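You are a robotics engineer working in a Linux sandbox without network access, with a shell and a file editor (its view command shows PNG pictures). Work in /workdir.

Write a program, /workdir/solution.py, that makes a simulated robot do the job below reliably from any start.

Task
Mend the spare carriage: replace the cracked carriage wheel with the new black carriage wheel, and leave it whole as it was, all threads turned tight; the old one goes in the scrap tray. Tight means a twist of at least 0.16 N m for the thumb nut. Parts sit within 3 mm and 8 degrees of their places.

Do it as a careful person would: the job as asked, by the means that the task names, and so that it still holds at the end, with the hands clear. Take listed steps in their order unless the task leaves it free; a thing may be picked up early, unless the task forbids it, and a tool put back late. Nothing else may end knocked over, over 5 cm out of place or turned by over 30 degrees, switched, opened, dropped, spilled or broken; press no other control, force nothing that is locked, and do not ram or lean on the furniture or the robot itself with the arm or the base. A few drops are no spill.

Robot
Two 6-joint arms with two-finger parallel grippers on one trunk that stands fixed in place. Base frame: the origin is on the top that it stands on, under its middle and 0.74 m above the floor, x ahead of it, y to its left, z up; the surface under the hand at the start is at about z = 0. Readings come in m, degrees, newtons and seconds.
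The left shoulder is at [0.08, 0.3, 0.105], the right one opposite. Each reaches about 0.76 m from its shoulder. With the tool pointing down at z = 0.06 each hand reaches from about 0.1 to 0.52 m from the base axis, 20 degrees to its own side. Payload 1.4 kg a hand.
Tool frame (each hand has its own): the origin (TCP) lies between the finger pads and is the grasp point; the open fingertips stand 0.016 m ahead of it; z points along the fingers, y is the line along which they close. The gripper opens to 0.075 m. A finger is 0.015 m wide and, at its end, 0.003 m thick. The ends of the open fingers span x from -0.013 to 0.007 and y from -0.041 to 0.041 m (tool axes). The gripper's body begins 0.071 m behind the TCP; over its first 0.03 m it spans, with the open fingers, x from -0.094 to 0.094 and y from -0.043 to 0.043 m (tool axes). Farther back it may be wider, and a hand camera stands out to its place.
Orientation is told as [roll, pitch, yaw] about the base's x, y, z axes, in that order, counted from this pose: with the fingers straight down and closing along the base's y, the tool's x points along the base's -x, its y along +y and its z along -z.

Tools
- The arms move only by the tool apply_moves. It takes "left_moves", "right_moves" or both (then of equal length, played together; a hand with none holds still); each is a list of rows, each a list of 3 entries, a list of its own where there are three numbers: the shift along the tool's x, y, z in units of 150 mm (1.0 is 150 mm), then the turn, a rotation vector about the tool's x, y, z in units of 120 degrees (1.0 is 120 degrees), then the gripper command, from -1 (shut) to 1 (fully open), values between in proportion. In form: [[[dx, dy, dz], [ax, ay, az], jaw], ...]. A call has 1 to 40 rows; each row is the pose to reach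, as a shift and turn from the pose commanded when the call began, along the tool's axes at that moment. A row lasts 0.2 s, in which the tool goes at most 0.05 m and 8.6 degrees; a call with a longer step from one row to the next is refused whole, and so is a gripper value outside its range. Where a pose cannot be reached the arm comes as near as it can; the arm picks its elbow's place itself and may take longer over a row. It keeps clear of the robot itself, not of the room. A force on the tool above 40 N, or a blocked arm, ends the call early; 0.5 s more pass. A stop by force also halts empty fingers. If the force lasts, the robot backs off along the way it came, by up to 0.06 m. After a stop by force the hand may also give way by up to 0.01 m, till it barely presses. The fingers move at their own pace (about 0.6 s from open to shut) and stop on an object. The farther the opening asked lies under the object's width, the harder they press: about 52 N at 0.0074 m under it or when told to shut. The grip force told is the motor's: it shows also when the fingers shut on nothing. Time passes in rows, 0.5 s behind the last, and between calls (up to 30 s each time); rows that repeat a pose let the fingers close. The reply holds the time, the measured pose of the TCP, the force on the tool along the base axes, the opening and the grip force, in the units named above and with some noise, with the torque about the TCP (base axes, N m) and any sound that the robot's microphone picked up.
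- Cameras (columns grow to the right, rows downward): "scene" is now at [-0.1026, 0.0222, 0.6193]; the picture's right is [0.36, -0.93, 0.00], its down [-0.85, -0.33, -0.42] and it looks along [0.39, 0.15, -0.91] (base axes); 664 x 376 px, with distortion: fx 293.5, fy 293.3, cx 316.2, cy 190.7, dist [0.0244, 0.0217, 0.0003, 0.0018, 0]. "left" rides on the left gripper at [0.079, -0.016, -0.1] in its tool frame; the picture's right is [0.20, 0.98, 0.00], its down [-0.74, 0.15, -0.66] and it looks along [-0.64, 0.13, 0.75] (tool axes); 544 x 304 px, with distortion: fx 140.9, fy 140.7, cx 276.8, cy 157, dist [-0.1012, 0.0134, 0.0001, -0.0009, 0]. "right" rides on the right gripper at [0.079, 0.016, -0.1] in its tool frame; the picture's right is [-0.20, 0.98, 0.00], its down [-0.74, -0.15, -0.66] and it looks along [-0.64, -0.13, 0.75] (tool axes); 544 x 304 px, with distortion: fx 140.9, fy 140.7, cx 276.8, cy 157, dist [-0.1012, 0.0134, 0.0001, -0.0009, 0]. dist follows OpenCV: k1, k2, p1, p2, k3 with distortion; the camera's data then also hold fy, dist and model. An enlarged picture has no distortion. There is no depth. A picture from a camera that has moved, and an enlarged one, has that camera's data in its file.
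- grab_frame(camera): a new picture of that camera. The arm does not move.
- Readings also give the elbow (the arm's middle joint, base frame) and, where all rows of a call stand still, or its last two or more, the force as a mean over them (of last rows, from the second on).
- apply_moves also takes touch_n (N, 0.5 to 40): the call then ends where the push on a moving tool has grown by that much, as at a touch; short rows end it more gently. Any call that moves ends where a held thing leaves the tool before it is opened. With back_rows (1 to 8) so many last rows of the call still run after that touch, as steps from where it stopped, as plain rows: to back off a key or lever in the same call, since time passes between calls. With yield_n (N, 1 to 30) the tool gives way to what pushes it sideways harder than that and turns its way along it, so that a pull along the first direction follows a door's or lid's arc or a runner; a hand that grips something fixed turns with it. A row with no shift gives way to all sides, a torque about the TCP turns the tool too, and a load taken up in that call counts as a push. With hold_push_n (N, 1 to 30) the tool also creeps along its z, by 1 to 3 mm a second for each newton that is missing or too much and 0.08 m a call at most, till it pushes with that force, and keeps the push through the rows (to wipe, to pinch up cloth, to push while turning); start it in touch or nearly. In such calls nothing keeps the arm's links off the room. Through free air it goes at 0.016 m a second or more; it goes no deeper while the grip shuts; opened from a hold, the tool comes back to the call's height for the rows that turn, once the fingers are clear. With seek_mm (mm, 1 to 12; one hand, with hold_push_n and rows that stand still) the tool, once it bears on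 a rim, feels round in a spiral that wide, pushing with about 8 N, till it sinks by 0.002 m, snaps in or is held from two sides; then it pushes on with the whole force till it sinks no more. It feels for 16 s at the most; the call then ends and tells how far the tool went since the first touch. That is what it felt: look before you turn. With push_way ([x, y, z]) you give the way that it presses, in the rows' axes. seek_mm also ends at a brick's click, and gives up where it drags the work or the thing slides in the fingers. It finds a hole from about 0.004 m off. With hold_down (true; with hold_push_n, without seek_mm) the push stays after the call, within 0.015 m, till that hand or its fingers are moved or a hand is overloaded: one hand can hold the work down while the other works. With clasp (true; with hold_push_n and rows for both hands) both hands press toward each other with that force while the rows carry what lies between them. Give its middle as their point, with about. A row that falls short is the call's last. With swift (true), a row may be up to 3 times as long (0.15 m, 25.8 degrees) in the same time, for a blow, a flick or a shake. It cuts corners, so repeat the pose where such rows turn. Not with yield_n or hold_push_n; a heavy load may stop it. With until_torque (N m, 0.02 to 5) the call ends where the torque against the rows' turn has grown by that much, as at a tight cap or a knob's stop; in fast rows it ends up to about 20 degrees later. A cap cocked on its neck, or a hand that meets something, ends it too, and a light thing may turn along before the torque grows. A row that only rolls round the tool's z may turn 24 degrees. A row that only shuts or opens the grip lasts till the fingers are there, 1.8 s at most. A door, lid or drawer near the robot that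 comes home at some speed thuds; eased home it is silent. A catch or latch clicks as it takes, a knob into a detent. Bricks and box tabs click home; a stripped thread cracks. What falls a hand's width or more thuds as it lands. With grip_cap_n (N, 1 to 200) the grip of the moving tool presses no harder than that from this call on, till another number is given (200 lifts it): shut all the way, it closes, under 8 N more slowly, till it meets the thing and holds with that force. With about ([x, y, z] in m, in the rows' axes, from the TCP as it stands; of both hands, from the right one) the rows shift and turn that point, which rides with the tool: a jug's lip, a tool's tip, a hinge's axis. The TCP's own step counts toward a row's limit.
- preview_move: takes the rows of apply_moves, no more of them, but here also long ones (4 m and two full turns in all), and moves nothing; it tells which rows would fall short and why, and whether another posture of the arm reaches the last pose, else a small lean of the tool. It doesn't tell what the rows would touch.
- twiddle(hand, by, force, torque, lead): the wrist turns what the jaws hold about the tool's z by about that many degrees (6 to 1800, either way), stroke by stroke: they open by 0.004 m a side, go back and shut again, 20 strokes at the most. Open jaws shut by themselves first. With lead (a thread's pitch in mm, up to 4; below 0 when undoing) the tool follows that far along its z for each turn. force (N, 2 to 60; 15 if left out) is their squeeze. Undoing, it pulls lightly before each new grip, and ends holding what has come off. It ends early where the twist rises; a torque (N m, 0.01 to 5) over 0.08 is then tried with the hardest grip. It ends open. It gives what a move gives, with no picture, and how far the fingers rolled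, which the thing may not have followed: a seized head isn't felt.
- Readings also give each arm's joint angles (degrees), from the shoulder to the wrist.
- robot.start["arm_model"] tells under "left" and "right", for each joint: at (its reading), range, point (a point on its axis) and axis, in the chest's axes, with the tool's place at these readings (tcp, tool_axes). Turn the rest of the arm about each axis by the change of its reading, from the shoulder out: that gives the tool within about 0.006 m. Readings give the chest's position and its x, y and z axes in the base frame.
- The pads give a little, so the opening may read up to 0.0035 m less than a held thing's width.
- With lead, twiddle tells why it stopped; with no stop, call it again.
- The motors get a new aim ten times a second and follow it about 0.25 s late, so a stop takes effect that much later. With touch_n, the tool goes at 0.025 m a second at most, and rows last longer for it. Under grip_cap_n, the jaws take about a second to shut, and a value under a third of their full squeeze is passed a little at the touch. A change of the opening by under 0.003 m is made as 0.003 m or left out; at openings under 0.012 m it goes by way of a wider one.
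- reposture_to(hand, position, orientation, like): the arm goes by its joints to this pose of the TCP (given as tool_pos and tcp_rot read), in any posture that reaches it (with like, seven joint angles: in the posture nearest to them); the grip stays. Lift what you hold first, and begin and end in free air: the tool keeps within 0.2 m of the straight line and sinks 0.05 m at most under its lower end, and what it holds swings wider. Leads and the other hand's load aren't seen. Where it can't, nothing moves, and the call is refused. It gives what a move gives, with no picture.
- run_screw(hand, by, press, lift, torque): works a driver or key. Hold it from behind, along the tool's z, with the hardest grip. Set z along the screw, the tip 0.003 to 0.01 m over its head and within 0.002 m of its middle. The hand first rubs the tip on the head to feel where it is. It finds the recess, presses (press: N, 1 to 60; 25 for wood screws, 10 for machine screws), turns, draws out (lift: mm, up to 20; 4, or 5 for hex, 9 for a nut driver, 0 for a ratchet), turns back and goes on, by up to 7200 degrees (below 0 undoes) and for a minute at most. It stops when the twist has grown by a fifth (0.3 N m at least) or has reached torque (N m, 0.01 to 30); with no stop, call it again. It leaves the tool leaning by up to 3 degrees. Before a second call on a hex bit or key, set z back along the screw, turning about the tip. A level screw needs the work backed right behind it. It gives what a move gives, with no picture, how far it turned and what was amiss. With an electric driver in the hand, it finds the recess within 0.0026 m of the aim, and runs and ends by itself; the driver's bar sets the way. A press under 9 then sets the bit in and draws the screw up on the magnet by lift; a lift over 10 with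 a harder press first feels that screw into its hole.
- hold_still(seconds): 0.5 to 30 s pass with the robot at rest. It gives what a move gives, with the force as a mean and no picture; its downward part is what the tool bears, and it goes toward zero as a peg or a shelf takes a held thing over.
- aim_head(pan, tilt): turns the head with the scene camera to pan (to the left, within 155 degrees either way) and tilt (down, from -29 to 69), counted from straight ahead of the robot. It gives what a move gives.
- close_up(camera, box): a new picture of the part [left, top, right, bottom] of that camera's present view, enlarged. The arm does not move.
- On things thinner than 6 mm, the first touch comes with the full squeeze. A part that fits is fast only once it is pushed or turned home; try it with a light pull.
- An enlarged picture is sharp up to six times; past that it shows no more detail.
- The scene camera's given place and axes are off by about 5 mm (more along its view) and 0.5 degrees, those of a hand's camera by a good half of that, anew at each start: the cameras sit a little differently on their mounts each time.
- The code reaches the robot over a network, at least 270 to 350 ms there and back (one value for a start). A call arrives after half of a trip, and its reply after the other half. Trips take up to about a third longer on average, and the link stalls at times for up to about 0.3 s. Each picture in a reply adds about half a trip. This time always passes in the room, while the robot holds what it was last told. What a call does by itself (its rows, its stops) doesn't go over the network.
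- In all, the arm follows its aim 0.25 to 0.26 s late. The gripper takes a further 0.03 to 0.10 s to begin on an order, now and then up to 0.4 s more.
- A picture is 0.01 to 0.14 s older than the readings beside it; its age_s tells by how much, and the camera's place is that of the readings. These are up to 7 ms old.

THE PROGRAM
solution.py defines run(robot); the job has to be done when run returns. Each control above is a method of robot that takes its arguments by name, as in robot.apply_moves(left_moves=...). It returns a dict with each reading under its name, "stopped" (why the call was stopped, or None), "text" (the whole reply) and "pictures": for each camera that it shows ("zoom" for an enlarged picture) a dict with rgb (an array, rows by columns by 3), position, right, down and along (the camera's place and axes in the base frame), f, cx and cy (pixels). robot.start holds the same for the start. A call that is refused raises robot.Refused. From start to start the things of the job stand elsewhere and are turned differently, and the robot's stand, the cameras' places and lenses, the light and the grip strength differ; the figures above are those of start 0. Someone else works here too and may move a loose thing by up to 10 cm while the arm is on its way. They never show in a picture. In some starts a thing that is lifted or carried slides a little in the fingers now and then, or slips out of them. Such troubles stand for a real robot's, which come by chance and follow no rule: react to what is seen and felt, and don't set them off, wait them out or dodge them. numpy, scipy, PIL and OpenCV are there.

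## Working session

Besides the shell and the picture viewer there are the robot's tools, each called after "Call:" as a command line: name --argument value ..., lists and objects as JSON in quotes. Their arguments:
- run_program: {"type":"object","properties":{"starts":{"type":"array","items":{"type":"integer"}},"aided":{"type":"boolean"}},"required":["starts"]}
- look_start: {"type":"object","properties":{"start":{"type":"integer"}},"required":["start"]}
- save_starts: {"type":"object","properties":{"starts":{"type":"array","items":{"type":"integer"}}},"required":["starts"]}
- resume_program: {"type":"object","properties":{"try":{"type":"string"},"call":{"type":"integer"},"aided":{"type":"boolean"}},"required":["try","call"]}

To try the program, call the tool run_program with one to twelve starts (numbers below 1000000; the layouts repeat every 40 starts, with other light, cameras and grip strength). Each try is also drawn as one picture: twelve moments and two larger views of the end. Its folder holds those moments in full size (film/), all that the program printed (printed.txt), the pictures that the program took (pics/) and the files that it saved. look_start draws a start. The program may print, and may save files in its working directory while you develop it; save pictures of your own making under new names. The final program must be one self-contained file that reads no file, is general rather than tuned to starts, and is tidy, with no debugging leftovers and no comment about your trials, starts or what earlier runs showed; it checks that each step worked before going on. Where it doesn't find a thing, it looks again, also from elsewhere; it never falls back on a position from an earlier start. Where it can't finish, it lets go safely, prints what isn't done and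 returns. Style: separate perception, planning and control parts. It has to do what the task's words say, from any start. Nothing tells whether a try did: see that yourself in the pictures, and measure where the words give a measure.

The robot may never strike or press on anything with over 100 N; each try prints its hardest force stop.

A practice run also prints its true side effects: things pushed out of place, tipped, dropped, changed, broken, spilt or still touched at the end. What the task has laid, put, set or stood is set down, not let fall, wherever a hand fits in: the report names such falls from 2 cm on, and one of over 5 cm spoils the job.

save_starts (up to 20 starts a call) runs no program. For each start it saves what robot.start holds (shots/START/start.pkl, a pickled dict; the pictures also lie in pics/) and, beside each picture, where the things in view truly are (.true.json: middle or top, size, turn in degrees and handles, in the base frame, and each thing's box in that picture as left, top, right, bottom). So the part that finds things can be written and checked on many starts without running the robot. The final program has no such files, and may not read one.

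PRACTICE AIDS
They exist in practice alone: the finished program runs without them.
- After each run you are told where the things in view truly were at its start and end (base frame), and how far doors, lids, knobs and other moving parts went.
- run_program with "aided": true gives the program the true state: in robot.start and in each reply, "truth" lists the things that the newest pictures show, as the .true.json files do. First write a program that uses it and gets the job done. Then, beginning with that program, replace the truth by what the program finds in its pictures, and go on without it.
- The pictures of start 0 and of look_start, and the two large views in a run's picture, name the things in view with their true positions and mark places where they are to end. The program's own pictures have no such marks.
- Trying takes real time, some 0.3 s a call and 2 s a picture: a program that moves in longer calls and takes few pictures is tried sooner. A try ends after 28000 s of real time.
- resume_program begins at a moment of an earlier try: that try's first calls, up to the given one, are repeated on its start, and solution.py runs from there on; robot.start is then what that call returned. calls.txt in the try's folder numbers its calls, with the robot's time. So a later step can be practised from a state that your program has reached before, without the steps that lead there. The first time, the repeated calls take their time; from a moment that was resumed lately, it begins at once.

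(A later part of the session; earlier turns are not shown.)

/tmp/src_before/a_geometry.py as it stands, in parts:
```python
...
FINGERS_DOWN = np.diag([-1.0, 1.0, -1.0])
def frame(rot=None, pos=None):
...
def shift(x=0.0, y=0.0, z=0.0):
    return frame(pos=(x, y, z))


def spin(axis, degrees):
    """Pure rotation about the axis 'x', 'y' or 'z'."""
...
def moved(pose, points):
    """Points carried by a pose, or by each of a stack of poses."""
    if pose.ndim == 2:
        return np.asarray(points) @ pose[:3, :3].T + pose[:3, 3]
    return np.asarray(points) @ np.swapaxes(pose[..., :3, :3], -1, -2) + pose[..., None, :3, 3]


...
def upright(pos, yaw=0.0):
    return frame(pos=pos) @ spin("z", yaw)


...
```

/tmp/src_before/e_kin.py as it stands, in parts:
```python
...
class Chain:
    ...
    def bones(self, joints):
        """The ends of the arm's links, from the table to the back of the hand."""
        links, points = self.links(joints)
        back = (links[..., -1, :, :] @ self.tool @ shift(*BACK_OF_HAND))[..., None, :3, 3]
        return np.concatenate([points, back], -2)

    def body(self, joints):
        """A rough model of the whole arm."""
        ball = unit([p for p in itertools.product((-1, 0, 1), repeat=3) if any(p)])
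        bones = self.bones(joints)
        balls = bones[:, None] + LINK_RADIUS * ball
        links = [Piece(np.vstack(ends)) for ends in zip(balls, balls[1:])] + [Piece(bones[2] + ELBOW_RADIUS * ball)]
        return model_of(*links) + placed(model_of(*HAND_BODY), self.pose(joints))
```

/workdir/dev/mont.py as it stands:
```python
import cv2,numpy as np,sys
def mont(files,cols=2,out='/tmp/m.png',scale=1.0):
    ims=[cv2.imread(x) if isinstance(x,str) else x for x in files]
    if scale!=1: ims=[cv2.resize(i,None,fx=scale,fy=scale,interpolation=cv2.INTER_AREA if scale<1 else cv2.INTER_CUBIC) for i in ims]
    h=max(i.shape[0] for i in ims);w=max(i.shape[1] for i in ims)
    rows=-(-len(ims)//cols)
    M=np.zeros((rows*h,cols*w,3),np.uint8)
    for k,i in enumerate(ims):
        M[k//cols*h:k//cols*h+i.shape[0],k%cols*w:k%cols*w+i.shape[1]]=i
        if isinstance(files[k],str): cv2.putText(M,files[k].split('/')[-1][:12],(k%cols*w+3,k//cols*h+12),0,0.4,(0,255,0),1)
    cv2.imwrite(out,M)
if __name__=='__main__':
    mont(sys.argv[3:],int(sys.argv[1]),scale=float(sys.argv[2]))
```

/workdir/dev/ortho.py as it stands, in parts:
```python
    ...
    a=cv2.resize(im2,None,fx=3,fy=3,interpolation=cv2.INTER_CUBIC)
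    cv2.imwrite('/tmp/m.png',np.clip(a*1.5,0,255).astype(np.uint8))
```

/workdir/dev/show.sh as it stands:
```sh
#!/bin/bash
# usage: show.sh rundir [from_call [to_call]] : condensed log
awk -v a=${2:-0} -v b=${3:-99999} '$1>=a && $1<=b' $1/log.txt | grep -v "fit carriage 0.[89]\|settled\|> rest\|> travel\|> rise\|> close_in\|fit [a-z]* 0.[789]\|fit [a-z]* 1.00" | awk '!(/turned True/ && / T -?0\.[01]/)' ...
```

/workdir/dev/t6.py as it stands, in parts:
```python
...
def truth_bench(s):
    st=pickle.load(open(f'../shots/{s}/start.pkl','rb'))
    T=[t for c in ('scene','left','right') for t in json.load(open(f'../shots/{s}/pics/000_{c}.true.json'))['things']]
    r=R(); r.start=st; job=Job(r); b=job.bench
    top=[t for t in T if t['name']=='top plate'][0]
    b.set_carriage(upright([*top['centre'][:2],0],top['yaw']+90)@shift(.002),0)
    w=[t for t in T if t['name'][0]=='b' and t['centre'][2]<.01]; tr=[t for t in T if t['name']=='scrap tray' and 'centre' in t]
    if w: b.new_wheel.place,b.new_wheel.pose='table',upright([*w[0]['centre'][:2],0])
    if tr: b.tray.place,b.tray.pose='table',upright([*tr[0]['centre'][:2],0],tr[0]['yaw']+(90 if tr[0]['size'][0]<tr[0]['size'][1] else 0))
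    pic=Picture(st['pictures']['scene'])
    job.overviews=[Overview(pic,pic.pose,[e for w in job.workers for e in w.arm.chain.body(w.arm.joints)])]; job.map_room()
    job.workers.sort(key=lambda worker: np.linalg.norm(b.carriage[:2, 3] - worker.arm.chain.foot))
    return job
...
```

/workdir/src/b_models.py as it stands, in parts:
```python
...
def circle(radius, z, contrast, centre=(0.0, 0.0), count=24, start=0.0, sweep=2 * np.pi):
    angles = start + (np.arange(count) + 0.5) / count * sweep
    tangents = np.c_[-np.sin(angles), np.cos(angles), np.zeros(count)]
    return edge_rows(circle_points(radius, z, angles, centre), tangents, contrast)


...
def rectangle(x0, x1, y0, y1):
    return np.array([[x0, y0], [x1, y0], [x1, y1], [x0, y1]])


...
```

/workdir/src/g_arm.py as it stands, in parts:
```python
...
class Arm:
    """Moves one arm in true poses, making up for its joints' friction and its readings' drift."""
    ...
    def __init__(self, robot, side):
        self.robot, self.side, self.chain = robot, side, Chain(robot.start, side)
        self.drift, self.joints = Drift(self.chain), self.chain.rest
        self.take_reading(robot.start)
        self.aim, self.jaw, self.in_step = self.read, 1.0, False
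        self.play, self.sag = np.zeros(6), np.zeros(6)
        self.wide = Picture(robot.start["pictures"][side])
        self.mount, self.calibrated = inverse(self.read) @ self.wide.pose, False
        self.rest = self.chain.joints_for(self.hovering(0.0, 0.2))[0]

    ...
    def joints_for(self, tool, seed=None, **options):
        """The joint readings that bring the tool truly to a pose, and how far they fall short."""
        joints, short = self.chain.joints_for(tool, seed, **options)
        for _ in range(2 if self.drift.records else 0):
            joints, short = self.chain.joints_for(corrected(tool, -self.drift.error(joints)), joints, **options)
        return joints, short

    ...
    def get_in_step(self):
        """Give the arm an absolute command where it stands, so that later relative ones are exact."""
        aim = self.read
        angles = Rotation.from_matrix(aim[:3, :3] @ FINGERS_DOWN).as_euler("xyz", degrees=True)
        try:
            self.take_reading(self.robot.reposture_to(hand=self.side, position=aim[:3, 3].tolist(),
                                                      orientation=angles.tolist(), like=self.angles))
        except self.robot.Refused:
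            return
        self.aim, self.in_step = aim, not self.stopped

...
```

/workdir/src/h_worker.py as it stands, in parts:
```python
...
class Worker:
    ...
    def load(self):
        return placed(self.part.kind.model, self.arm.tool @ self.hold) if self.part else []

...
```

```bash
cd /workdir && dev/show.sh runs/014_start40 | awk '/screw_down/{f=1} f' | head -70
```

```text
 496 1073.3 > screw_down right thumb nut(carriage 7.5) S0/-48..132
 502 1093.8 !! TEXT right hand out of reach, approached as far as the arm can: row 35 (row 35: joint 6 at its end (1 is at the shoulder); short by 0.0
 502 1093.8 !! TROUBLE the fingers lost the thumb nut
 502 1093.8 > recover right
 505 1098.2 > recover left
 505 1098.2 > install thumb nut(carriage 7.5)
 505 1098.2 > screw_down right thumb nut(carriage 7.5) S0/-48..132
 512 1125.0 !! TEXT right hand out of reach, approached as far as the arm can: row 35 (row 35: joint 6 at its end (1 is at the shoulder); short by 0.0
 512 1125.0 !! TROUBLE the fingers lost the thumb nut
 512 1125.0 > recover right
 515 1129.3 > recover left
 515 1129.3 > install thumb nut(carriage 7.5)
 515 1129.3 > screw_down right thumb nut(carriage 7.5) S0/-48..132
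 522 1156.4 !! TEXT right hand out of reach, approached as far as the arm can: row 35 (row 35: joint 6 at its end (1 is at the shoulder); short by 0.0
 522 1156.4 !! TROUBLE the fingers lost the thumb nut
 522 1156.4 > recover right
 525 1160.7 > recover left
 525 1160.7 > install thumb nut(carriage 7.5)
 525 1160.7 > screw_down right thumb nut(carriage 7.5) S0/-48..132
 532 1186.8 !! STOP apply_moves stopped in row 32 (right hand): the force on the tool passed its limit at 40 N (the readings are from after the stop);
 532 1186.8 turned False tool [316.1 -66.2 76.7 h116 t34.9] F [-3.5, -3.8, -0.4] T -0.11 o 27.8
 535 1193.2 !! TEXT right hand out of reach, approached as far as the arm can: row 16 (row 16: joint 6 at its end (1 is at the shoulder); short by 0.0
 537 1199.1 swung None tool [320.8 -65.2 80.3 h-48 t0.1] F [1.9, 2.3, 0.5] T -0.01 o 46.7
 539 1199.1 lift 5.636 believed 7.5
 540 1210.5 !! TEXT right hand out of reach, approached as far as the arm can: row 35 (row 35: joint 6 at its end (1 is at the shoulder); short by 0.0
 540 1210.5 !! TROUBLE the fingers lost the thumb nut
 540 1210.5 > recover right
 543 1214.8 > recover left
 543 1214.8 > install thumb nut(carriage 5.1)
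 543 1214.8 > screw_down right thumb nut(carriage 5.1) S0/-48..132
 550 1242.2 !! STOP apply_moves stopped in row 36 (right hand): the force on the tool passed its limit at 40 N (the readings are from after the stop);
 550 1242.2 !! TEXT right hand out of reach, approached as far as the arm can: row 35 (row 35: joint 6 at its end (1 is at the shoulder); short by 0.0
 550 1242.2 !! TROUBLE stopped in row 36 (right hand): the force on the tool passed its limit at 40 N (the readings are from after the stop); the comm
 550 1242.2 > recover right
 553 1246.6 > recover left
 553 1246.6 > install thumb nut(carriage 5.1)
 553 1246.6 > screw_down right thumb nut(carriage 5.1) S0/-48..132
 560 1273.3 !! TEXT right hand out of reach, approached as far as the arm can: row 35 (row 35: joint 6 at its end (1 is at the shoulder); short by 0.0
 560 1273.3 !! TROUBLE the fingers lost the thumb nut
 560 1273.3 > recover right
 563 1277.7 > recover left
 563 1277.7 END cpu 22.902
```

```bash
cd /workdir && awk '/screw_down/{f=1} f' runs/014_start42/log.txt | grep -v "fit " | sed 's/  */ /g' | cut -c1-150 | head -50
```

```text
 444 936.0 > screw_down right thumb nut(carriage 7.5) S0/-54..126
 444 936.0 > close_in right thumb nut(carriage 7.5) [0.0 0.0 20.0 h180 t0.0] 125.5
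 444 936.0 > travel right [343.3 -97.6 104.5 h-54 t0.0] 0.047
 449 947.8 settled [-0.1 0. 1.4] [ 0. -0.1 -0.2] sag [-0. -0. -0.2 0.1 0. -0.1]
 450 956.8 !! TEXT right hand out of reach, approached as far as the arm can: row 35 (row 35: joint 6 at its end (1 is at the shoulder); short by 0.00
 450 956.8 !! TROUBLE the fingers lost the thumb nut
 450 956.8 > recover right
 451 958.0 > rise right 0.02848 0.005
 453 961.1 > recover left
 453 961.1 > install thumb nut(carriage 7.5)
 453 961.1 > rest left
 453 961.1 > screw_down right thumb nut(carriage 7.5) S0/-54..126
 453 961.1 > close_in right thumb nut(carriage 7.5) [0.0 0.0 20.0 h180 t0.0] 125.5
 453 961.1 > travel right [343.3 -97.6 104.5 h-54 t0.0] 0.047
 453 961.1 > rise right 0.01919 0.005
 459 977.9 settled [1.8 0.2 0.2] [0.1 0. 0.3] sag [ 0. -0.1 -0.1 0. 0.1 0.1]
 460 987.9 !! TEXT right hand out of reach, approached as far as the arm can: row 35 (row 35: joint 6 at its end (1 is at the shoulder); short by 0.00
 460 987.9 !! TROUBLE the fingers lost the thumb nut
 460 987.9 > recover right
 461 989.1 > rise right 0.02835 0.005
 463 992.2 > recover left
 463 992.2 > install thumb nut(carriage 7.5)
 463 992.2 > rest left
 463 992.2 > screw_down right thumb nut(carriage 7.5) S0/-54..126
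 463 992.2 > close_in right thumb nut(carriage 7.5) [0.0 0.0 20.0 h180 t0.0] 125.5
 463 992.2 > travel right [343.3 -97.6 104.5 h-54 t0.0] 0.047
 463 992.2 > rise right 0.01891 0.005
 469 1009.0 settled [-0.5 -0.2 -0.5] [-0.1 0.1 0.1] sag [ 0. -0.1 -0.2 0. 0.1 0.1]
 470 1018.7 !! TEXT right hand out of reach, approached as far as the arm can: row 35 (row 35: joint 6 at its end (1 is at the shoulder); short by 0.0
 470 1018.7 !! TROUBLE the fingers lost the thumb nut
 470 1018.7 > recover right
 471 1019.9 > rise right 0.02874 0.005
 473 1023.0 > recover left
 473 1023.0 > install thumb nut(carriage 7.5)
 473 1023.0 > rest left
 473 1023.0 > screw_down right thumb nut(carriage 7.5) S0/-54..126
 473 1023.0 > close_in right thumb nut(carriage 7.5) [0.0 0.0 20.0 h180 t0.0] 125.5
 473 1023.0 > travel right [343.3 -97.6 104.5 h-54 t0.0] 0.047
 473 1023.0 > rise right 0.01823 0.005
 479 1039.7 settled [-0.4 -1. -0.6] [-0.2 0.1 -0. ] sag [ 0.1 -0. -0.3 0. 0.1 0.1]
 480 1049.0 !! TEXT right hand out of reach, approached as far as the arm can: row 35 (row 35: joint 6 at its end (1 is at the shoulder); short by 0.0
 480 1049.0 !! TROUBLE the fingers lost the thumb nut
 480 1049.0 > recover right
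 481 1050.3 > rise right 0.0293 0.005
 483 1053.3 > recover left
 483 1053.3 > install thumb nut(carriage 7.5)
 483 1053.3 > rest left
 483 1053.3 > screw_down right thumb nut(carriage 7.5) S0/-54..126
 483 1053.3 > close_in right thumb nut(carriage 7.5) [0.0 0.0 20.0 h180 t0.0] 125.5
 483 1053.3 > travel right [343.3 -97.6 104.5 h-54 t0.0] 0.047
```

```bash
cd /workdir && sed -n 1,60p runs/014_start40/log.txt | grep -v "fit carriage 0.9" | sed 's/  */ /g' | cut -c1-150; grep -n "!!" runs/014_start40/log.txt | sed 's/  */ /g' | cut -c1-130 | head -24
```

```text
 0 0.0 > survey 
 7 4.5 examine carriage [357. -60. 0.] 0.97 402 [361.1 -65.7 0.0 h-0 t0.0]
 8 4.5 examine scrap tray [384. 195. 0.] 1.00 100 [385.7 193.1 0.0 h80 t0.0]
 9 4.5 examine new wheel [ 246. -183. 0.] 0.92 85 [246.0 -189.7 0.0 h0 t0.0]
 11 9.8 > rest left
 11 9.8 > travel left [260.0 300.2 150.0 h-180 t0.0] 0.075
 14 15.8 > rest right
 14 15.8 > travel right [260.0 -299.8 150.0 h180 t0.0] 0.075
 23 27.1 carriage [361.1 -65.7 0.0 h-0 t0.0] cracked [-40. 0.] tray [385.7 193.1 0.0 h80 t0.0] wheel [246.0 -189.7 0.0 h0 t0.0]
 23 27.1 > remove thumb nut(carriage 0.0)
 23 27.1 > rest left
 23 27.1 > unscrew right thumb nut(carriage 0.0) S0/-48..132
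 23 27.1 > close_in right thumb nut(carriage 0.0) [0.0 0.0 20.0 h180 t0.0] -48.11
 23 27.1 > travel right [321.1 -65.7 129.0 h132 t0.0] 0.047
 25 32.5 > travel right [321.1 -65.7 99.0 h132 t0.0] 0.047
 30 41.2 settled [-1.1 -0.9 -0.2] [-0.2 0.1 0.1] sag [-0. 0. -0. -0.1 -0. 0. ]
 32 41.2 fit thumbnut 0.82 51 d [ 0. -0. 0.1] [-0.1 -0. -0. ] sd [0.2 0.3 0.3] [0.8 0.8 0. ]
 32 41.2 lift 0.126 believed 0.0
 33 48.5 turned True tool [319.2 -64.1 75.2 h-49 t0.5] F [1.6, 4.1, 1.1] T -0.11 o 28.9
 34 52.6 !! TEXT right hand out of reach, approached as far as the arm can: row 15 (row 15: joint 6 at its end (1 is at the shoulder); short by 0.01 m
 36 59.0 settled [-1. 0.4 -1.6] [-0.1 -0.1 -0. ] sag [-0.1 0. -0.2 0.1 -0.1 -0. ]
 36 59.0 swung None tool [320.0 -65.3 72.0 h132 t0.1] F [-2.2, -0.7, -0.9] T 0.04 o 46.7
 37 62.6 turned True tool [321.3 -66.4 74.1 h-51 t0.9] F [3.0, 3.0, 1.4] T -0.08 o 27.3
 38 66.8 !! TEXT right hand out of reach, approached as far as the arm can: row 15 (row 15: joint 6 at its end (1 is at the shoulder); short by 0.01 m
 40 73.4 settled [-0.3 -0.3 -0.4] [-0.1 0.1 0.1] sag [-0.1 0. -0.2 0. -0.1 -0. ]
 40 73.4 swung None tool [320.8 -66.0 73.8 h132 t0.2] F [-1.2, -0.9, -0.8] T 0.02 o 47.0
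 41 77.0 turned True tool [320.5 -65.8 76.2 h-51 t0.9] F [1.2, 2.4, 1.2] T -0.03 o 27.0
 42 81.1 !! TEXT right hand out of reach, approached as far as the arm can: row 15 (row 15: joint 6 at its end (1 is at the shoulder); short by 0.009 
 44 87.6 settled [0.8 0.3 0.8] [ 0.2 -0.2 -0. ] sag [-0.1 0. -0.2 0.1 -0.1 -0. ]
 44 87.6 swung None tool [321.9 -65.4 75.6 h132 t0.2] F [-0.8, -0.6, -0.4] T 0.01 o 47.0
 46 87.6 fit thumbnut 0.77 48 d [0.1 0. 0.2] [-0.1 1.3 -0. ] sd [0.2 0.3 0.3] [0.8 0.8 0. ]
 46 87.6 lift 2.109 believed 1.875
 47 92.4 turned True tool [320.1 -64.9 77.3 h-49 t0.4] F [0.4, 2.6, 1.5] T -0.07 o 27.0
 48 96.5 !! TEXT right hand out of reach, approached as far as the arm can: row 15 (row 15: joint 6 at its end (1 is at the shoulder); short by 0.009 
 50 103.0 settled [-0.4 -0. -1.1] [-0. 0.2 -0. ] sag [-0.1 -0. -0.2 0.1 -0.1 -0. ]
 50 103.0 swung None tool [320.7 -65.7 74.5 h132 t0.2] F [-1.5, -0.2, -1.7] T 0.01 o 47.0
 51 106.8 turned True tool [319.8 -64.6 76.7 h-51 t0.7] F [1.5, 3.9, 1.1] T -0.06 o 27.8
 52 111.0 !! STOP apply_moves stopped in row 15 (right hand): the force on the tool passed its limit at 40 N (the readings are from after the stop); t
 52 111.0 !! TEXT right hand out of reach, approached as far as the arm can: row 15 (row 15: joint 6 at its end (1 is at the shoulder); short by 0.01 
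 52 111.0 !! TROUBLE stopped in row 15 (right hand): the force on the tool passed its limit at 40 N (the readings are from after the stop); the comman
 52 111.0 > recover right
 52 111.0 > rise right 0.06043 0.005
 54 115.5 > recover left
 54 115.5 > remove thumb nut(carriage 3.2)
 54 115.5 > rest left
 54 115.5 > unscrew right thumb nut(carriage 3.2) S0/-48..132
 54 115.5 > close_in right thumb nut(carriage 3.2) [0.0 0.0 20.0 h180 t0.0] -48.11
 54 115.5 > travel right [321.1 -65.7 100.2 h132 t0.0] 0.047
 59 126.4 settled [-0.5 -0.9 -0.2] [ 0. 0.3 -0. ] sag [-0. -0. -0.2 0. -0. 0. ]
 60 132.7 turned True tool [320.3 -65.3 77.9 h-49 t0.7] F [1.2, 2.0, 0.4] T -0.09 o 28.1
 61 137.0 !! STOP apply_moves stopped in row 15 (right hand): the force on the tool passed its limit at 40 N (the readings are from after the stop); t
 61 137.0 !! TEXT right hand out of reach, approached as far as the arm can: row 15 (row 15: joint 6 at its end (1 is at the shoulder); short by 0.01 
 61 137.0 !! TROUBLE stopped in row 15 (right hand): the force on the tool passed its limit at 40 N (the readings are from after the stop); the comman
24: 34 52.6 !! TEXT right hand out of reach, approached as far as the arm can: row 15 (row 15: joint 6 at its end (1 is at the sho
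28: 38 66.8 !! TEXT right hand out of reach, approached as far as the arm can: row 15 (row 15: joint 6 at its end (1 is at the sho
32: 42 81.1 !! TEXT right hand out of reach, approached as far as the arm can: row 15 (row 15: joint 6 at its end (1 is at the sho
39: 48 96.5 !! TEXT right hand out of reach, approached as far as the arm can: row 15 (row 15: joint 6 at its end (1 is at the sho
43: 52 111.0 !! STOP apply_moves stopped in row 15 (right hand): the force on the tool passed its limit at 40 N (the readings are 
44: 52 111.0 !! TEXT right hand out of reach, approached as far as the arm can: row 15 (row 15: joint 6 at its end (1 is at the sh
45: 52 111.0 !! TROUBLE stopped in row 15 (right hand): the force on the tool passed its limit at 40 N (the readings are from afte
58: 61 137.0 !! STOP apply_moves stopped in row 15 (right hand): the force on the tool passed its limit at 40 N (the readings are 
59: 61 137.0 !! TEXT right hand out of reach, approached as far as the arm can: row 15 (row 15: joint 6 at its end (1 is at the sh
60: 61 137.0 !! TROUBLE stopped in row 15 (right hand): the force on the tool passed its limit at 40 N (the readings are from afte
73: 70 163.2 !! STOP apply_moves stopped in row 15 (right hand): the force on the tool passed its limit at 40 N (the readings are 
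74: 70 163.2 !! TEXT right hand out of reach, approached as far as the arm can: row 15 (row 15: joint 6 at its end (1 is at the sh
75: 70 163.2 !! TROUBLE stopped in row 15 (right hand): the force on the tool passed its limit at 40 N (the readings are from afte
88: 79 188.7 !! TEXT right hand out of reach, approached as far as the arm can: row 15 (row 15: joint 6 at its end (1 is at the sh
92: 83 203.0 !! STOP apply_moves stopped in row 15 (right hand): the force on the tool passed its limit at 40 N (the readings are 
93: 83 203.0 !! TEXT right hand out of reach, approached as far as the arm can: row 15 (row 15: joint 6 at its end (1 is at the sh
94: 83 203.0 !! TROUBLE stopped in row 15 (right hand): the force on the tool passed its limit at 40 N (the readings are from afte
107: 92 228.6 !! TEXT right hand out of reach, approached as far as the arm can: row 15 (row 15: joint 6 at its end (1 is at the s
111: 96 242.8 !! TEXT right hand out of reach, approached as far as the arm can: row 15 (row 15: joint 6 at its end (1 is at the s
114: 99 251.0 !! STOP apply_moves stopped in row 4 (right hand): the torque grew by the amount asked; the commanded pose is now th
120: 105 257.3 !! STOP apply_moves stopped in row 4 (right hand): the torque grew by the amount asked; the commanded pose is now t
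123: 109 262.7 !! STOP apply_moves stopped in row 4 (right hand): the torque grew by the amount asked; the commanded pose is now t
160: 144 326.1 !! TEXT right hand out of reach, approached as far as the arm can: row 12 (row 12: joint 6 at its end (1 is at the 
164: 148 337.9 !! TEXT right hand out of reach, approached as far as the arm can: row 12 (row 12: joint 6 at its end (1 is at the 
```

```bash
cd /workdir && cat runs/014_start44/log.txt | sed 's/  */ /g' | cut -c1-150; grep "!!" runs/014_start47/log.txt | cut -c1-160
```

```text
 0 0.0 > survey 
 5 2.6 examine carriage [348. 225. 0.] 0.97 368 [366.9 231.8 0.0 h-45 t0.0]
 6 2.6 examine scrap tray [480. 393. 0.] 0.00 0 [480.0 393.0 0.0 h0 t0.0]
 7 2.6 examine new wheel [213. 177. 0.] 1.00 92 [214.6 178.4 0.0 h0 t0.0]
 10 7.3 examine scrap tray [480. 381. 0.] 0.00 0 [480.0 381.0 0.0 h0 t0.0]
 13 10.5 examine scrap tray [486. 402. 0.] 0.00 0 [486.0 402.0 0.0 h-0 t0.0]
 13 10.5 > rest left
 13 10.5 > travel left [260.2 300.0 150.0 h-180 t0.0] 0.075
 16 16.9 > rest right
 16 16.9 > travel right [260.2 -300.0 150.0 h180 t0.0] 0.075
 26 27.3 examine scrap tray [573. 372. 0.] 0.00 0 [573.0 372.0 0.0 h0 t0.0]
 26 27.3 > travel left [213.4 171.4 150.0 h140 t0.0]
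 29 32.9 > travel left [390.2 300.0 150.0 h180 t0.0]
 33 37.9 examine scrap tray [480. 387. 0.] 0.02 1 [478.3 349.6 0.0 h2 t0.0]
 33 37.9 > rest left
 33 37.9 > travel left [260.2 300.0 150.0 h-180 t0.0] 0.075
 34 41.7 > travel right [213.4 -171.4 150.0 h-140 t0.0]
 38 46.1 examine scrap tray [570. 372. 0.] 0.00 0 [570.0 372.0 0.0 h0 t0.0]
 38 46.1 > travel right [390.2 -300.0 150.0 h180 t0.0]
 39 50.7 !! STOP apply_moves stopped in row 13 (right hand): the arm was blocked; the commanded pose is now the measured one
 39 50.7 END cpu 4.538
  37   61.1      !! TEXT left hand out of reach, approached as far as the arm can: row 13 (row 13: joint 6 at its end (1 is at the shoulder); short by 0.023 m a
  79  182.7      !! TEXT left hand out of reach, approached as far as the arm can: row 13 (row 13: joint 6 at its end (1 is at the shoulder); short by 0.025 m a
  83  198.0      !! TEXT left hand out of reach, approached as far as the arm can: row 13 (row 13: joint 6 at its end (1 is at the shoulder); short by 0.025 m a
 262  589.7  !! TROUBLE the thumb nut is not seen on its post
 370  810.2  !! TROUBLE something is in the way of the cracked wheel
 493 1032.5      !! TEXT left hand out of reach, approached as far as the arm can: row 32 (row 32: joint 6 at its end (1 is at the shoulder); short by 0.005 m a
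```

View /workdir/runs/014_start44/film.png

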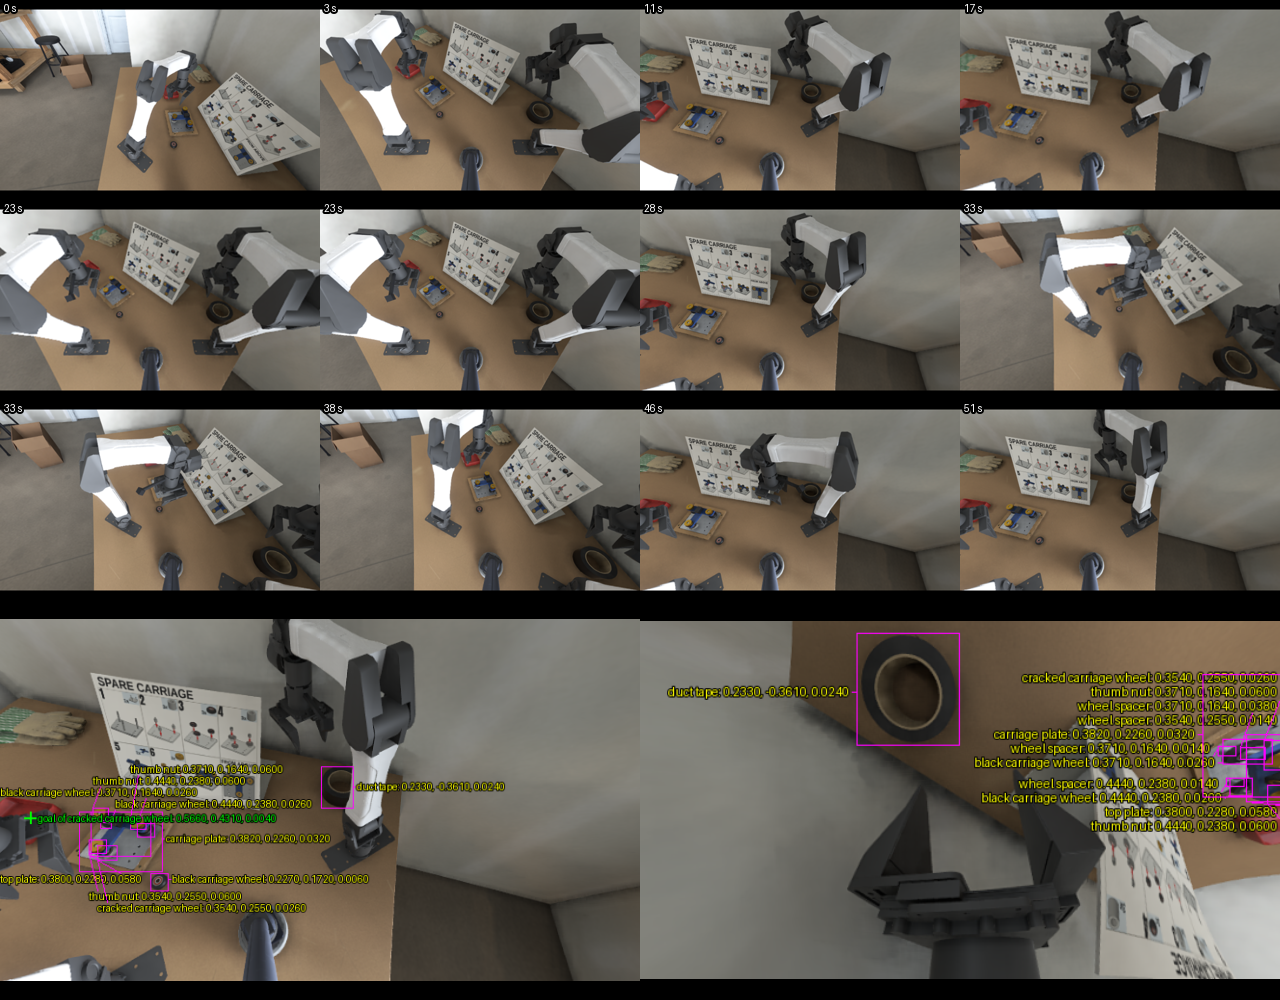

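```bash
cd /workdir && awk '$1>=250 && $1<=275' runs/014_start47/log.txt | sed 's/  */ /g' | cut -c1-150; awk '$1>=358 && $1<=382' runs/014_start47/log.txt | sed 's/  */ /g' | cut -c1-150; ls runs/014_start47/f0*.jpg | tr '\n' ' ' | sed 's/runs.014_start47.//g'
```

```text
 250 563.4 swung None tool [486.2 143.7 78.4 h86 t15.0] F [-9.4, 2.2, -2.7] T 0.07 o 47.1
 251 566.7 turned True tool [483.1 135.7 78.9 h-129 t14.9] F [-7.5, 2.8, -0.6] T -0.07 o 28.3
 252 569.8 swung None tool [486.7 143.3 79.2 h85 t15.1] F [-8.5, 2.1, -1.8] T 0.03 o 47.3
 253 569.8 fit carriage 0.86 187 d [ 1. 0.4 -0.9] [ 0.1 0. -0.4] sd [0.1 0.1 0.2] [0.1 0.3 0.1]
 254 569.8 fit thumbnut 0.92 57 d [0.3 0.3 1.5] [-0.8 -0.1 0. ] sd [0.2 0.2 0.2] [0.6 0.5 0. ]
 254 569.8 lift 5.917 believed 4.396
 255 574.4 turned True tool [483.3 136.1 79.4 h-129 t14.5] F [-6.0, 3.5, 0.6] T -0.04 o 28.8
 256 577.2 swung None tool [486.8 144.0 80.2 h88 t15.0] F [-8.1, 2.1, -2.7] T 0.02 o 46.7
 257 580.6 turned True tool [482.9 135.3 80.7 h-129 t14.7] F [-6.8, 2.9, 0.1] T -0.08 o 26.9
 258 583.5 swung None tool [486.0 144.3 80.7 h86 t14.9] F [-9.0, 2.5, -3.4] T 0.05 o 47.0
 259 586.8 turned True tool [483.0 135.6 80.9 h-129 t14.5] F [-7.5, 4.9, -3.7] T -0.1 o 28.3
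 260 589.7 swung None tool [487.4 143.3 81.2 h88 t15.0] F [-6.7, 1.4, -2.4] T 0.05 o 47.3
 261 589.7 fit carriage 0.86 189 d [-1. -1. -0.1] [0. 0. 2.6] sd [0.1 0.1 0.2] [0.1 0.4 0.1]
 262 589.7 fit thumbnut 0.52 32 d [0.7 1. 0.8] [-4. 2.6 0. ] sd [0.3 0.3 0.3] [1. 0.8 0. ]
 262 589.7 !! TROUBLE the thumb nut is not seen on its post
 262 589.7 > recover left
 262 589.7 > rise left 0.01508 0.005
 263 592.6 > recover right
 263 592.6 > remove thumb nut(carriage 6.6)
 263 592.6 > rest right
 263 592.6 > unscrew left thumb nut(carriage 6.6) S15/-96..54
 263 592.6 > close_in left thumb nut(carriage 6.6) [-3.2 0.0 21.0 h180 t15.0] -95.59
 263 592.6 > travel left [486.0 143.3 104.6 h84 t15.0] 0.047
 265 594.7 fit carriage 0.88 189 d [ 1.2 -0.8 -0.4] [ 0. -0.2 -1.4] sd [0.1 0.1 0.2] [0.2 0.4 0.1]
 267 596.8 fit carriage 0.87 190 d [ 0. -1.4 0.7] [-0.1 0.1 -1. ] sd [0.1 0.1 0.2] [0.1 0.4 0.1]
 268 601.3 settled [-0.8 0.5 -3.6] [ 0.3 0.4 -0.1] sag [ 0. -0.1 -0.1 -0.1 0. 0. ]
 269 601.3 fit carriage 0.86 190 d [1.5 0.1 0. ] [ 0. -0. -0.8] sd [0.1 0.1 0.2] [0.1 0.3 0.1]
 270 605.6 settled [-0.1 0.2 0.2] [-0.1 -0. 0. ] sag [ 0. -0.1 -0.2 -0. 0. 0. ]
 271 610.9 turned True tool [484.0 136.6 80.5 h-128 t14.9] F [-8.7, 5.4, 1.2] T -0.05 o 28.8
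 272 613.8 swung None tool [488.0 143.2 82.6 h88 t15.0] F [-8.0, 2.8, -2.3] T 0.01 o 46.7
 273 620.5 turned True tool [483.6 136.4 82.7 h-126 t14.9] F [-7.4, 3.8, -1.6] T -0.09 o 26.9
 274 623.5 swung None tool [487.3 143.4 83.3 h88 t15.0] F [-8.3, 2.1, -3.5] T 0.03 o 47.0
 275 629.8 turned True tool [483.8 136.0 83.6 h-127 t15.1] F [-8.9, 4.1, -3.3] T -0.04 o 28.3
 358 781.5 fit carriage 1.00 196 d [ 1.8 -3. -1. ] [-0. 0.1 -0.2] sd [0.4 0.2 0.3] [0.2 0.3 0.2]
 359 786.8 settled [-0.8 0.6 -1. ] [0. 0. 0.2] sag [-0.1 0. -0.1 -0.2 0. -0.1]
 361 788.6 fit crackedwheel 0.91 41 d [0.8 1.4 2. ] [-0.3 0.2 -0. ] sd [1.1 0.2 0.4] [0.4 0.7 0. ]
 363 791.1 fit carriage 0.86 134 d [1.8 2.9 0.3] [ 0.4 -0.3 0.1] sd [0.5 0.2 0.3] [0.2 0.2 0.2]
 364 796.1 > set_down left [631.2 365.8 4.0 h37 t0.0] tray
 364 796.1 > travel left [624.2 360.8 64.3 h-144 t30.2]
 366 800.2 fit crackedwheel 0.97 62 d [ 0.5 0.1 -0.2] [0.2 0. 0. ] sd [0.8 0.1 0.3] [0.4 0.4 0. ]
 366 800.2 hold [-9.1 0.1 15.5 h180 t30.2] part [-22.7 212.2 50.4 h82 t0.5] o 35.6 F [1.9, 0.0, 0.2]
 367 800.2 fit scraptray 1.00 71 d [4.4 0. 3. ] [-0. -0.2 0.5] sd [0.5 0.2 0.3] [0.5 0.4 0.3]
 369 807.0 settled [0.1 0.6 6.8] [-0. -0.3 -0.2] sag [-0.1 0.1 0.1 -0.4 0.1 -0. ]
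 370 810.2 !! TROUBLE something is in the way of the cracked wheel
 370 810.2 > recover left
 371 811.4 > rise left 0.03176 0.003
 372 814.5 > recover right
 372 814.5 > scrap cracked wheel(hand 0.0)
 372 814.5 > set_down left [635.5 368.3 4.0 h7 t0.0] tray
 372 814.5 > travel left [626.4 367.3 64.5 h-173 t30.2]
 374 817.0 fit crackedwheel 0.98 63 d [ 0.1 0. -0. ] [ 0.1 -0. 0. ] sd [0.8 0.1 0.3] [0.3 0.4 0. ]
 374 817.0 hold [-9.2 0.1 15.5 h-180 t30.2] part [-24.0 210.7 29.4 h52 t2.5] o 35.6 F [-1.2, -1.4, -3.6]
 375 817.0 fit scraptray 1.00 81 d [-8.2 2.2 -6.3] [0.5 1.3 0.3] sd [0.3 0.1 0.3] [0.4 0.2 0.2]
 377 822.8 settled [ 0.4 1.3 -0.4] [ 0.1 -0.1 0.1] sag [-0. 0.1 0. -0.3 0.1 -0. ]
 380 827.5 released [633.1 364.2 9.0 h7 t2.1] tool [624.1 362.2 24.3 h-173 t32.4] F [1.9, 1.1, 4.2] T 0.01 o 53.6
 380 827.5 > rise left 0.02
 382 829.4 fit crackedwheel 0.82 67 d [ 2.6 -0.4 4.1] [-0. -0.5 -0. ] sd [0.5 0.1 0.2] [0.3 0.4 0. ]
 382 829.4 > install new wheel(table 0.0)
 382 829.4 > rest right
 382 829.4 > take left new wheel(table 0.0) T(cost 0.1 lean 5 end [468.5 230.5 20.0 h-10 t0.0])
 382 829.4 > close_in left new wheel(table 0.0) [-1.0 0.0 18.0 h180 t5.0] -26.06
 382 829.4 > travel left [252.6 205.8 58.0 h154 t5.0] 0.054
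 382 829.4 > rise left 0.01968 0.005
f0005_scene.jpg f0006_scene.jpg f0011_scene.jpg f0020_scene.jpg f0238_thumbnut.jpg f0262_thumbnut.jpg f0310_topplate.jpg f0315_carriage.jpg f0316_carriage.jpg f0320_topplate.jpg f0327_topplate.jpg f0341_spacer.jpg f0346_spacer.jpg f0353_spacer.jpg f0361_crackedwheel.jpg f0366_crackedwheel.jpg f0367_scraptray.jpg f0374_crackedwheel.jpg f0375_scraptray.jpg f0382_crackedwheel.jpg f0385_newwheel.jpg f0387_newwheel.jpg f0390_newwheel.jpg f0394_newwheel.jpg f0397_newwheel.jpg f0400_newwheel.jpg f0403_newwheel.jpg f0407_newwheel.jpg f0412_newwheel.jpg f0414_spacer.jpg f0416_spacer.jpg f0419_spacer.jpg f0423_spacer.jpg f0426_spacer.jpg f0429_spacer.jpg f0433_spacer.jpg f0438_spacer.jpg f0440_topplate.jpg f0442_topplate.jpg f0445_topplate.jpg f0449_topplate.jpg f0452_topplate.jpg f0455_topplate.jpg f0459_topplate.jpg f0464_topplate.jpg 
```

```bash
cd /workdir/dev && cat > t9.py <<'EOF'
"""which arm poses uncover which table places"""
from lib import *
st=pickle.load(open('../shots/4/start.pkl','rb'))
class R: pass
r=R(); r.start=st; arm=Arm(r,'left')
print(st['pictures']['scene']['position'])
eye=np.array(st['pictures']['scene']['position'])
xs=np.arange(0.0,0.8,0.005); ys=np.arange(-0.2,0.8,0.005)
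def shadow(j):
    im=np.zeros((len(xs),len(ys)),np.uint8)
    for piece,at in arm.chain.body(j):
        p=moved(at,piece.hull); p=p[p[:,2]<eye[2]-0.03]
        q=eye+(p-eye)*((eye[2]-0.01)/(eye[2]-p[:,2:]))
        cv2.fillConvexPoly(im,cv2.convexHull(np.c_[(q[:,1]-ys[0])/.005,(q[:,0]-xs[0])/.005].round().astype(np.int32)),1)
    return im
tr=[]
for s in range(40):
    T=[t for c in ('scene','left','right') for t in json.load(open(f'../shots/{s}/pics/000_{c}.true.json'))['things']]
    t=[t for t in T if t['name']=='scrap tray' and 'centre' in t]
    w=[t for t in T if t['name'][0]=='b' and t['centre'][2]<.01]
    if t: tr.append((t[0]['centre'][0],abs(t[0]['centre'][1]),0))
    if w: tr.append((w[0]['centre'][0],abs(w[0]['centre'][1]),1))
ims=[]
for sw,re,h,lean in ((0,.2,.15,0),(-40,.2,.15,0),(-70,.22,.15,0),(-55,.25,.1,0),(0,.33,.15,0),(25,.2,.15,0),(0,.22,.27,25),(0,.26,.35,50)):
    pose=upright((*arm.chain.foot,h),sw)@shift(re)@spin('y',-lean)@frame(FINGERS_DOWN)
    j,short=arm.chain.joints_for(pose); print(sw,re,h,lean,j.round(),round(float(short),4),arm.chain.bones(j)[2].round(2))
    im=np.dstack([255-shadow(j)*140]*3).astype(np.uint8)
    for x,y,k in tr: cv2.circle(im,(int((y-ys[0])/.005),int((x-xs[0])/.005)),2,(0,0,255) if k==0 else (255,0,0),-1)
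    im=cv2.resize(im[::-1,::-1],None,fx=1.5,fy=1.5); cv2.putText(im,str((sw,re,h,lean)),(5,230),0,.5,(0,120,0),1); cv2.rectangle(im,(0,0),(299,239),(0,0,0)); ims.append(im)
cv2.imwrite('/tmp/m.png',np.vstack([np.hstack(ims[:4]),np.hstack(ims[4:])]))
EOF
python3 t9.py
```

```text
[-0.09  0.02  0.63]
0 0.2 0.15 0 [ -0.  -6. 105.  81.  90.  -0.] 0.0 [0.05 0.3  0.37]
-40 0.2 0.15 0 [ 40.  -6. 105.  81.  90.  -0.] 0.0 [0.05 0.3  0.37]
-70 0.22 0.15 0 [ 70.  -2. 100.  81.  90.  -0.] 0.0 [0.06 0.29 0.37]
-55 0.25 0.1 0 [ 55.   5. 105.  70.  90.  -0.] 0.0 [0.08 0.26 0.37]
0 0.33 0.15 0 [-0. 24. 70. 86. 90. -0.] 0.0 [0.19 0.3  0.35]
25 0.2 0.15 0 [-25.  -6. 105.  81.  90.  -0.] 0.0 [0.05 0.3  0.37]
0 0.22 0.27 25 [ -0. -15.  83.  87.  90.  -0.] 0.0 [0.01 0.3  0.36]
0 0.26 0.35 50 [ -0. -19.  76.  73.  90.  -0.] 0.0 [-0.01  0.3   0.35]
```

View /tmp/m.png

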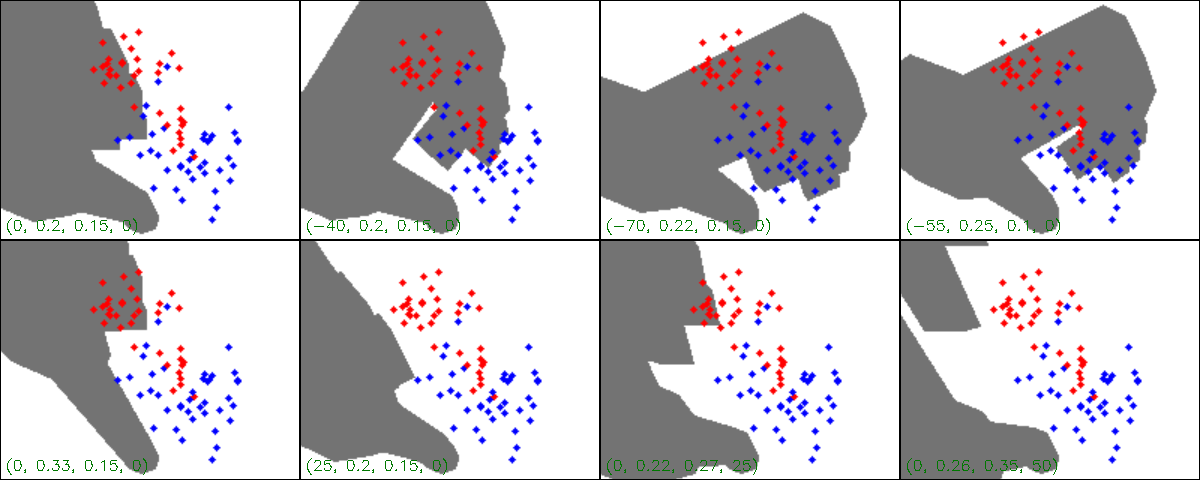

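```bash
cd /workdir/runs/014_start47 && python3 ../../dev/mont.py 3 0.75 f0262_thumbnut.jpg f0238_thumbnut.jpg f0367_scraptray.jpg f0375_scraptray.jpg f0382_crackedwheel.jpg f0361_crackedwheel.jpg; for r in 40 42; do grep -h -A14 "> set_down.*tray" ../014_start$r/log.txt | sed 's/  */ /g' | cut -c1-140 | grep -v "> "; done
```

```text
 377 869.7 fit crackedwheel 0.97 75 d [-0.3 -0.1 0.5] [-0.2 -0.1 0. ] sd [0.3 0.1 0.3] [0.4 0.4 0. ]
 377 869.7 hold [-0.4 0.1 18.2 h-180 t4.6] part [22.8 259.5 45.0 h-18 t0.3] o 35.6 F [0.9, -0.6, 2.5]
 378 869.7 fit scraptray 0.77 64 d [ 3.3 -1.6 -4.1] [ 0.7 -0.2 -0.6] sd [0.2 0.3 0.3] [0.6 1.1 0.3]
 380 875.6 settled [-1.5 -2.2 -1.1] [-0.2 0.1 -0.1] sag [-0.1 -0.3 0.3 -0.3 0.4 -0.2]
 383 880.1 released [387.4 195.5 5.5 h-19 t0.0] tool [386.7 195.5 22.1 h161 t4.6] F [1.8, -1.7, 5.0] T 0.02 o 53.5
 385 881.7 fit crackedwheel 0.97 89 d [ 1.3 -0.1 1.7] [ 0.1 -0.2 -0. ] sd [0.2 0.1 0.3] [0.4 0.4 0. ]
 323 723.6 fit crackedwheel 1.00 77 d [-0.2 0. 0.2] [0.1 0.1 0. ] sd [0.2 0.1 0.3] [0.4 0.4 0. ]
 323 723.6 hold [-0.9 -0.0 17.0 h180 t0.3] part [-2.1 221.8 51.9 h-6 t0.3] o 35.3 F [-2.5, -7.2, -1.7]
 324 723.6 fit scraptray 0.84 70 d [ 2.7 -2. 0.5] [-0.4 0.2 0.5] sd [0.2 0.2 0.3] [0.7 1.4 0.3]
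 326 729.8 settled [ 0.2 -0.6 1.1] [-0. -0.1 -0.1] sag [-0. 0. -0.5 0.1 -0. 0. ]
 329 734.9 released [212.5 89.9 6.8 h39 t0.4] tool [212.0 88.6 24.3 h-141 t0.6] F [0.0, -0.1, -0.1] T 0.01 o 54.1
 331 736.7 fit crackedwheel 1.00 92 d [ 0.2 -0.7 3.6] [ 0.6 -0.2 0. ] sd [0.2 0.1 0.3] [0.4 0.4 0. ]
```

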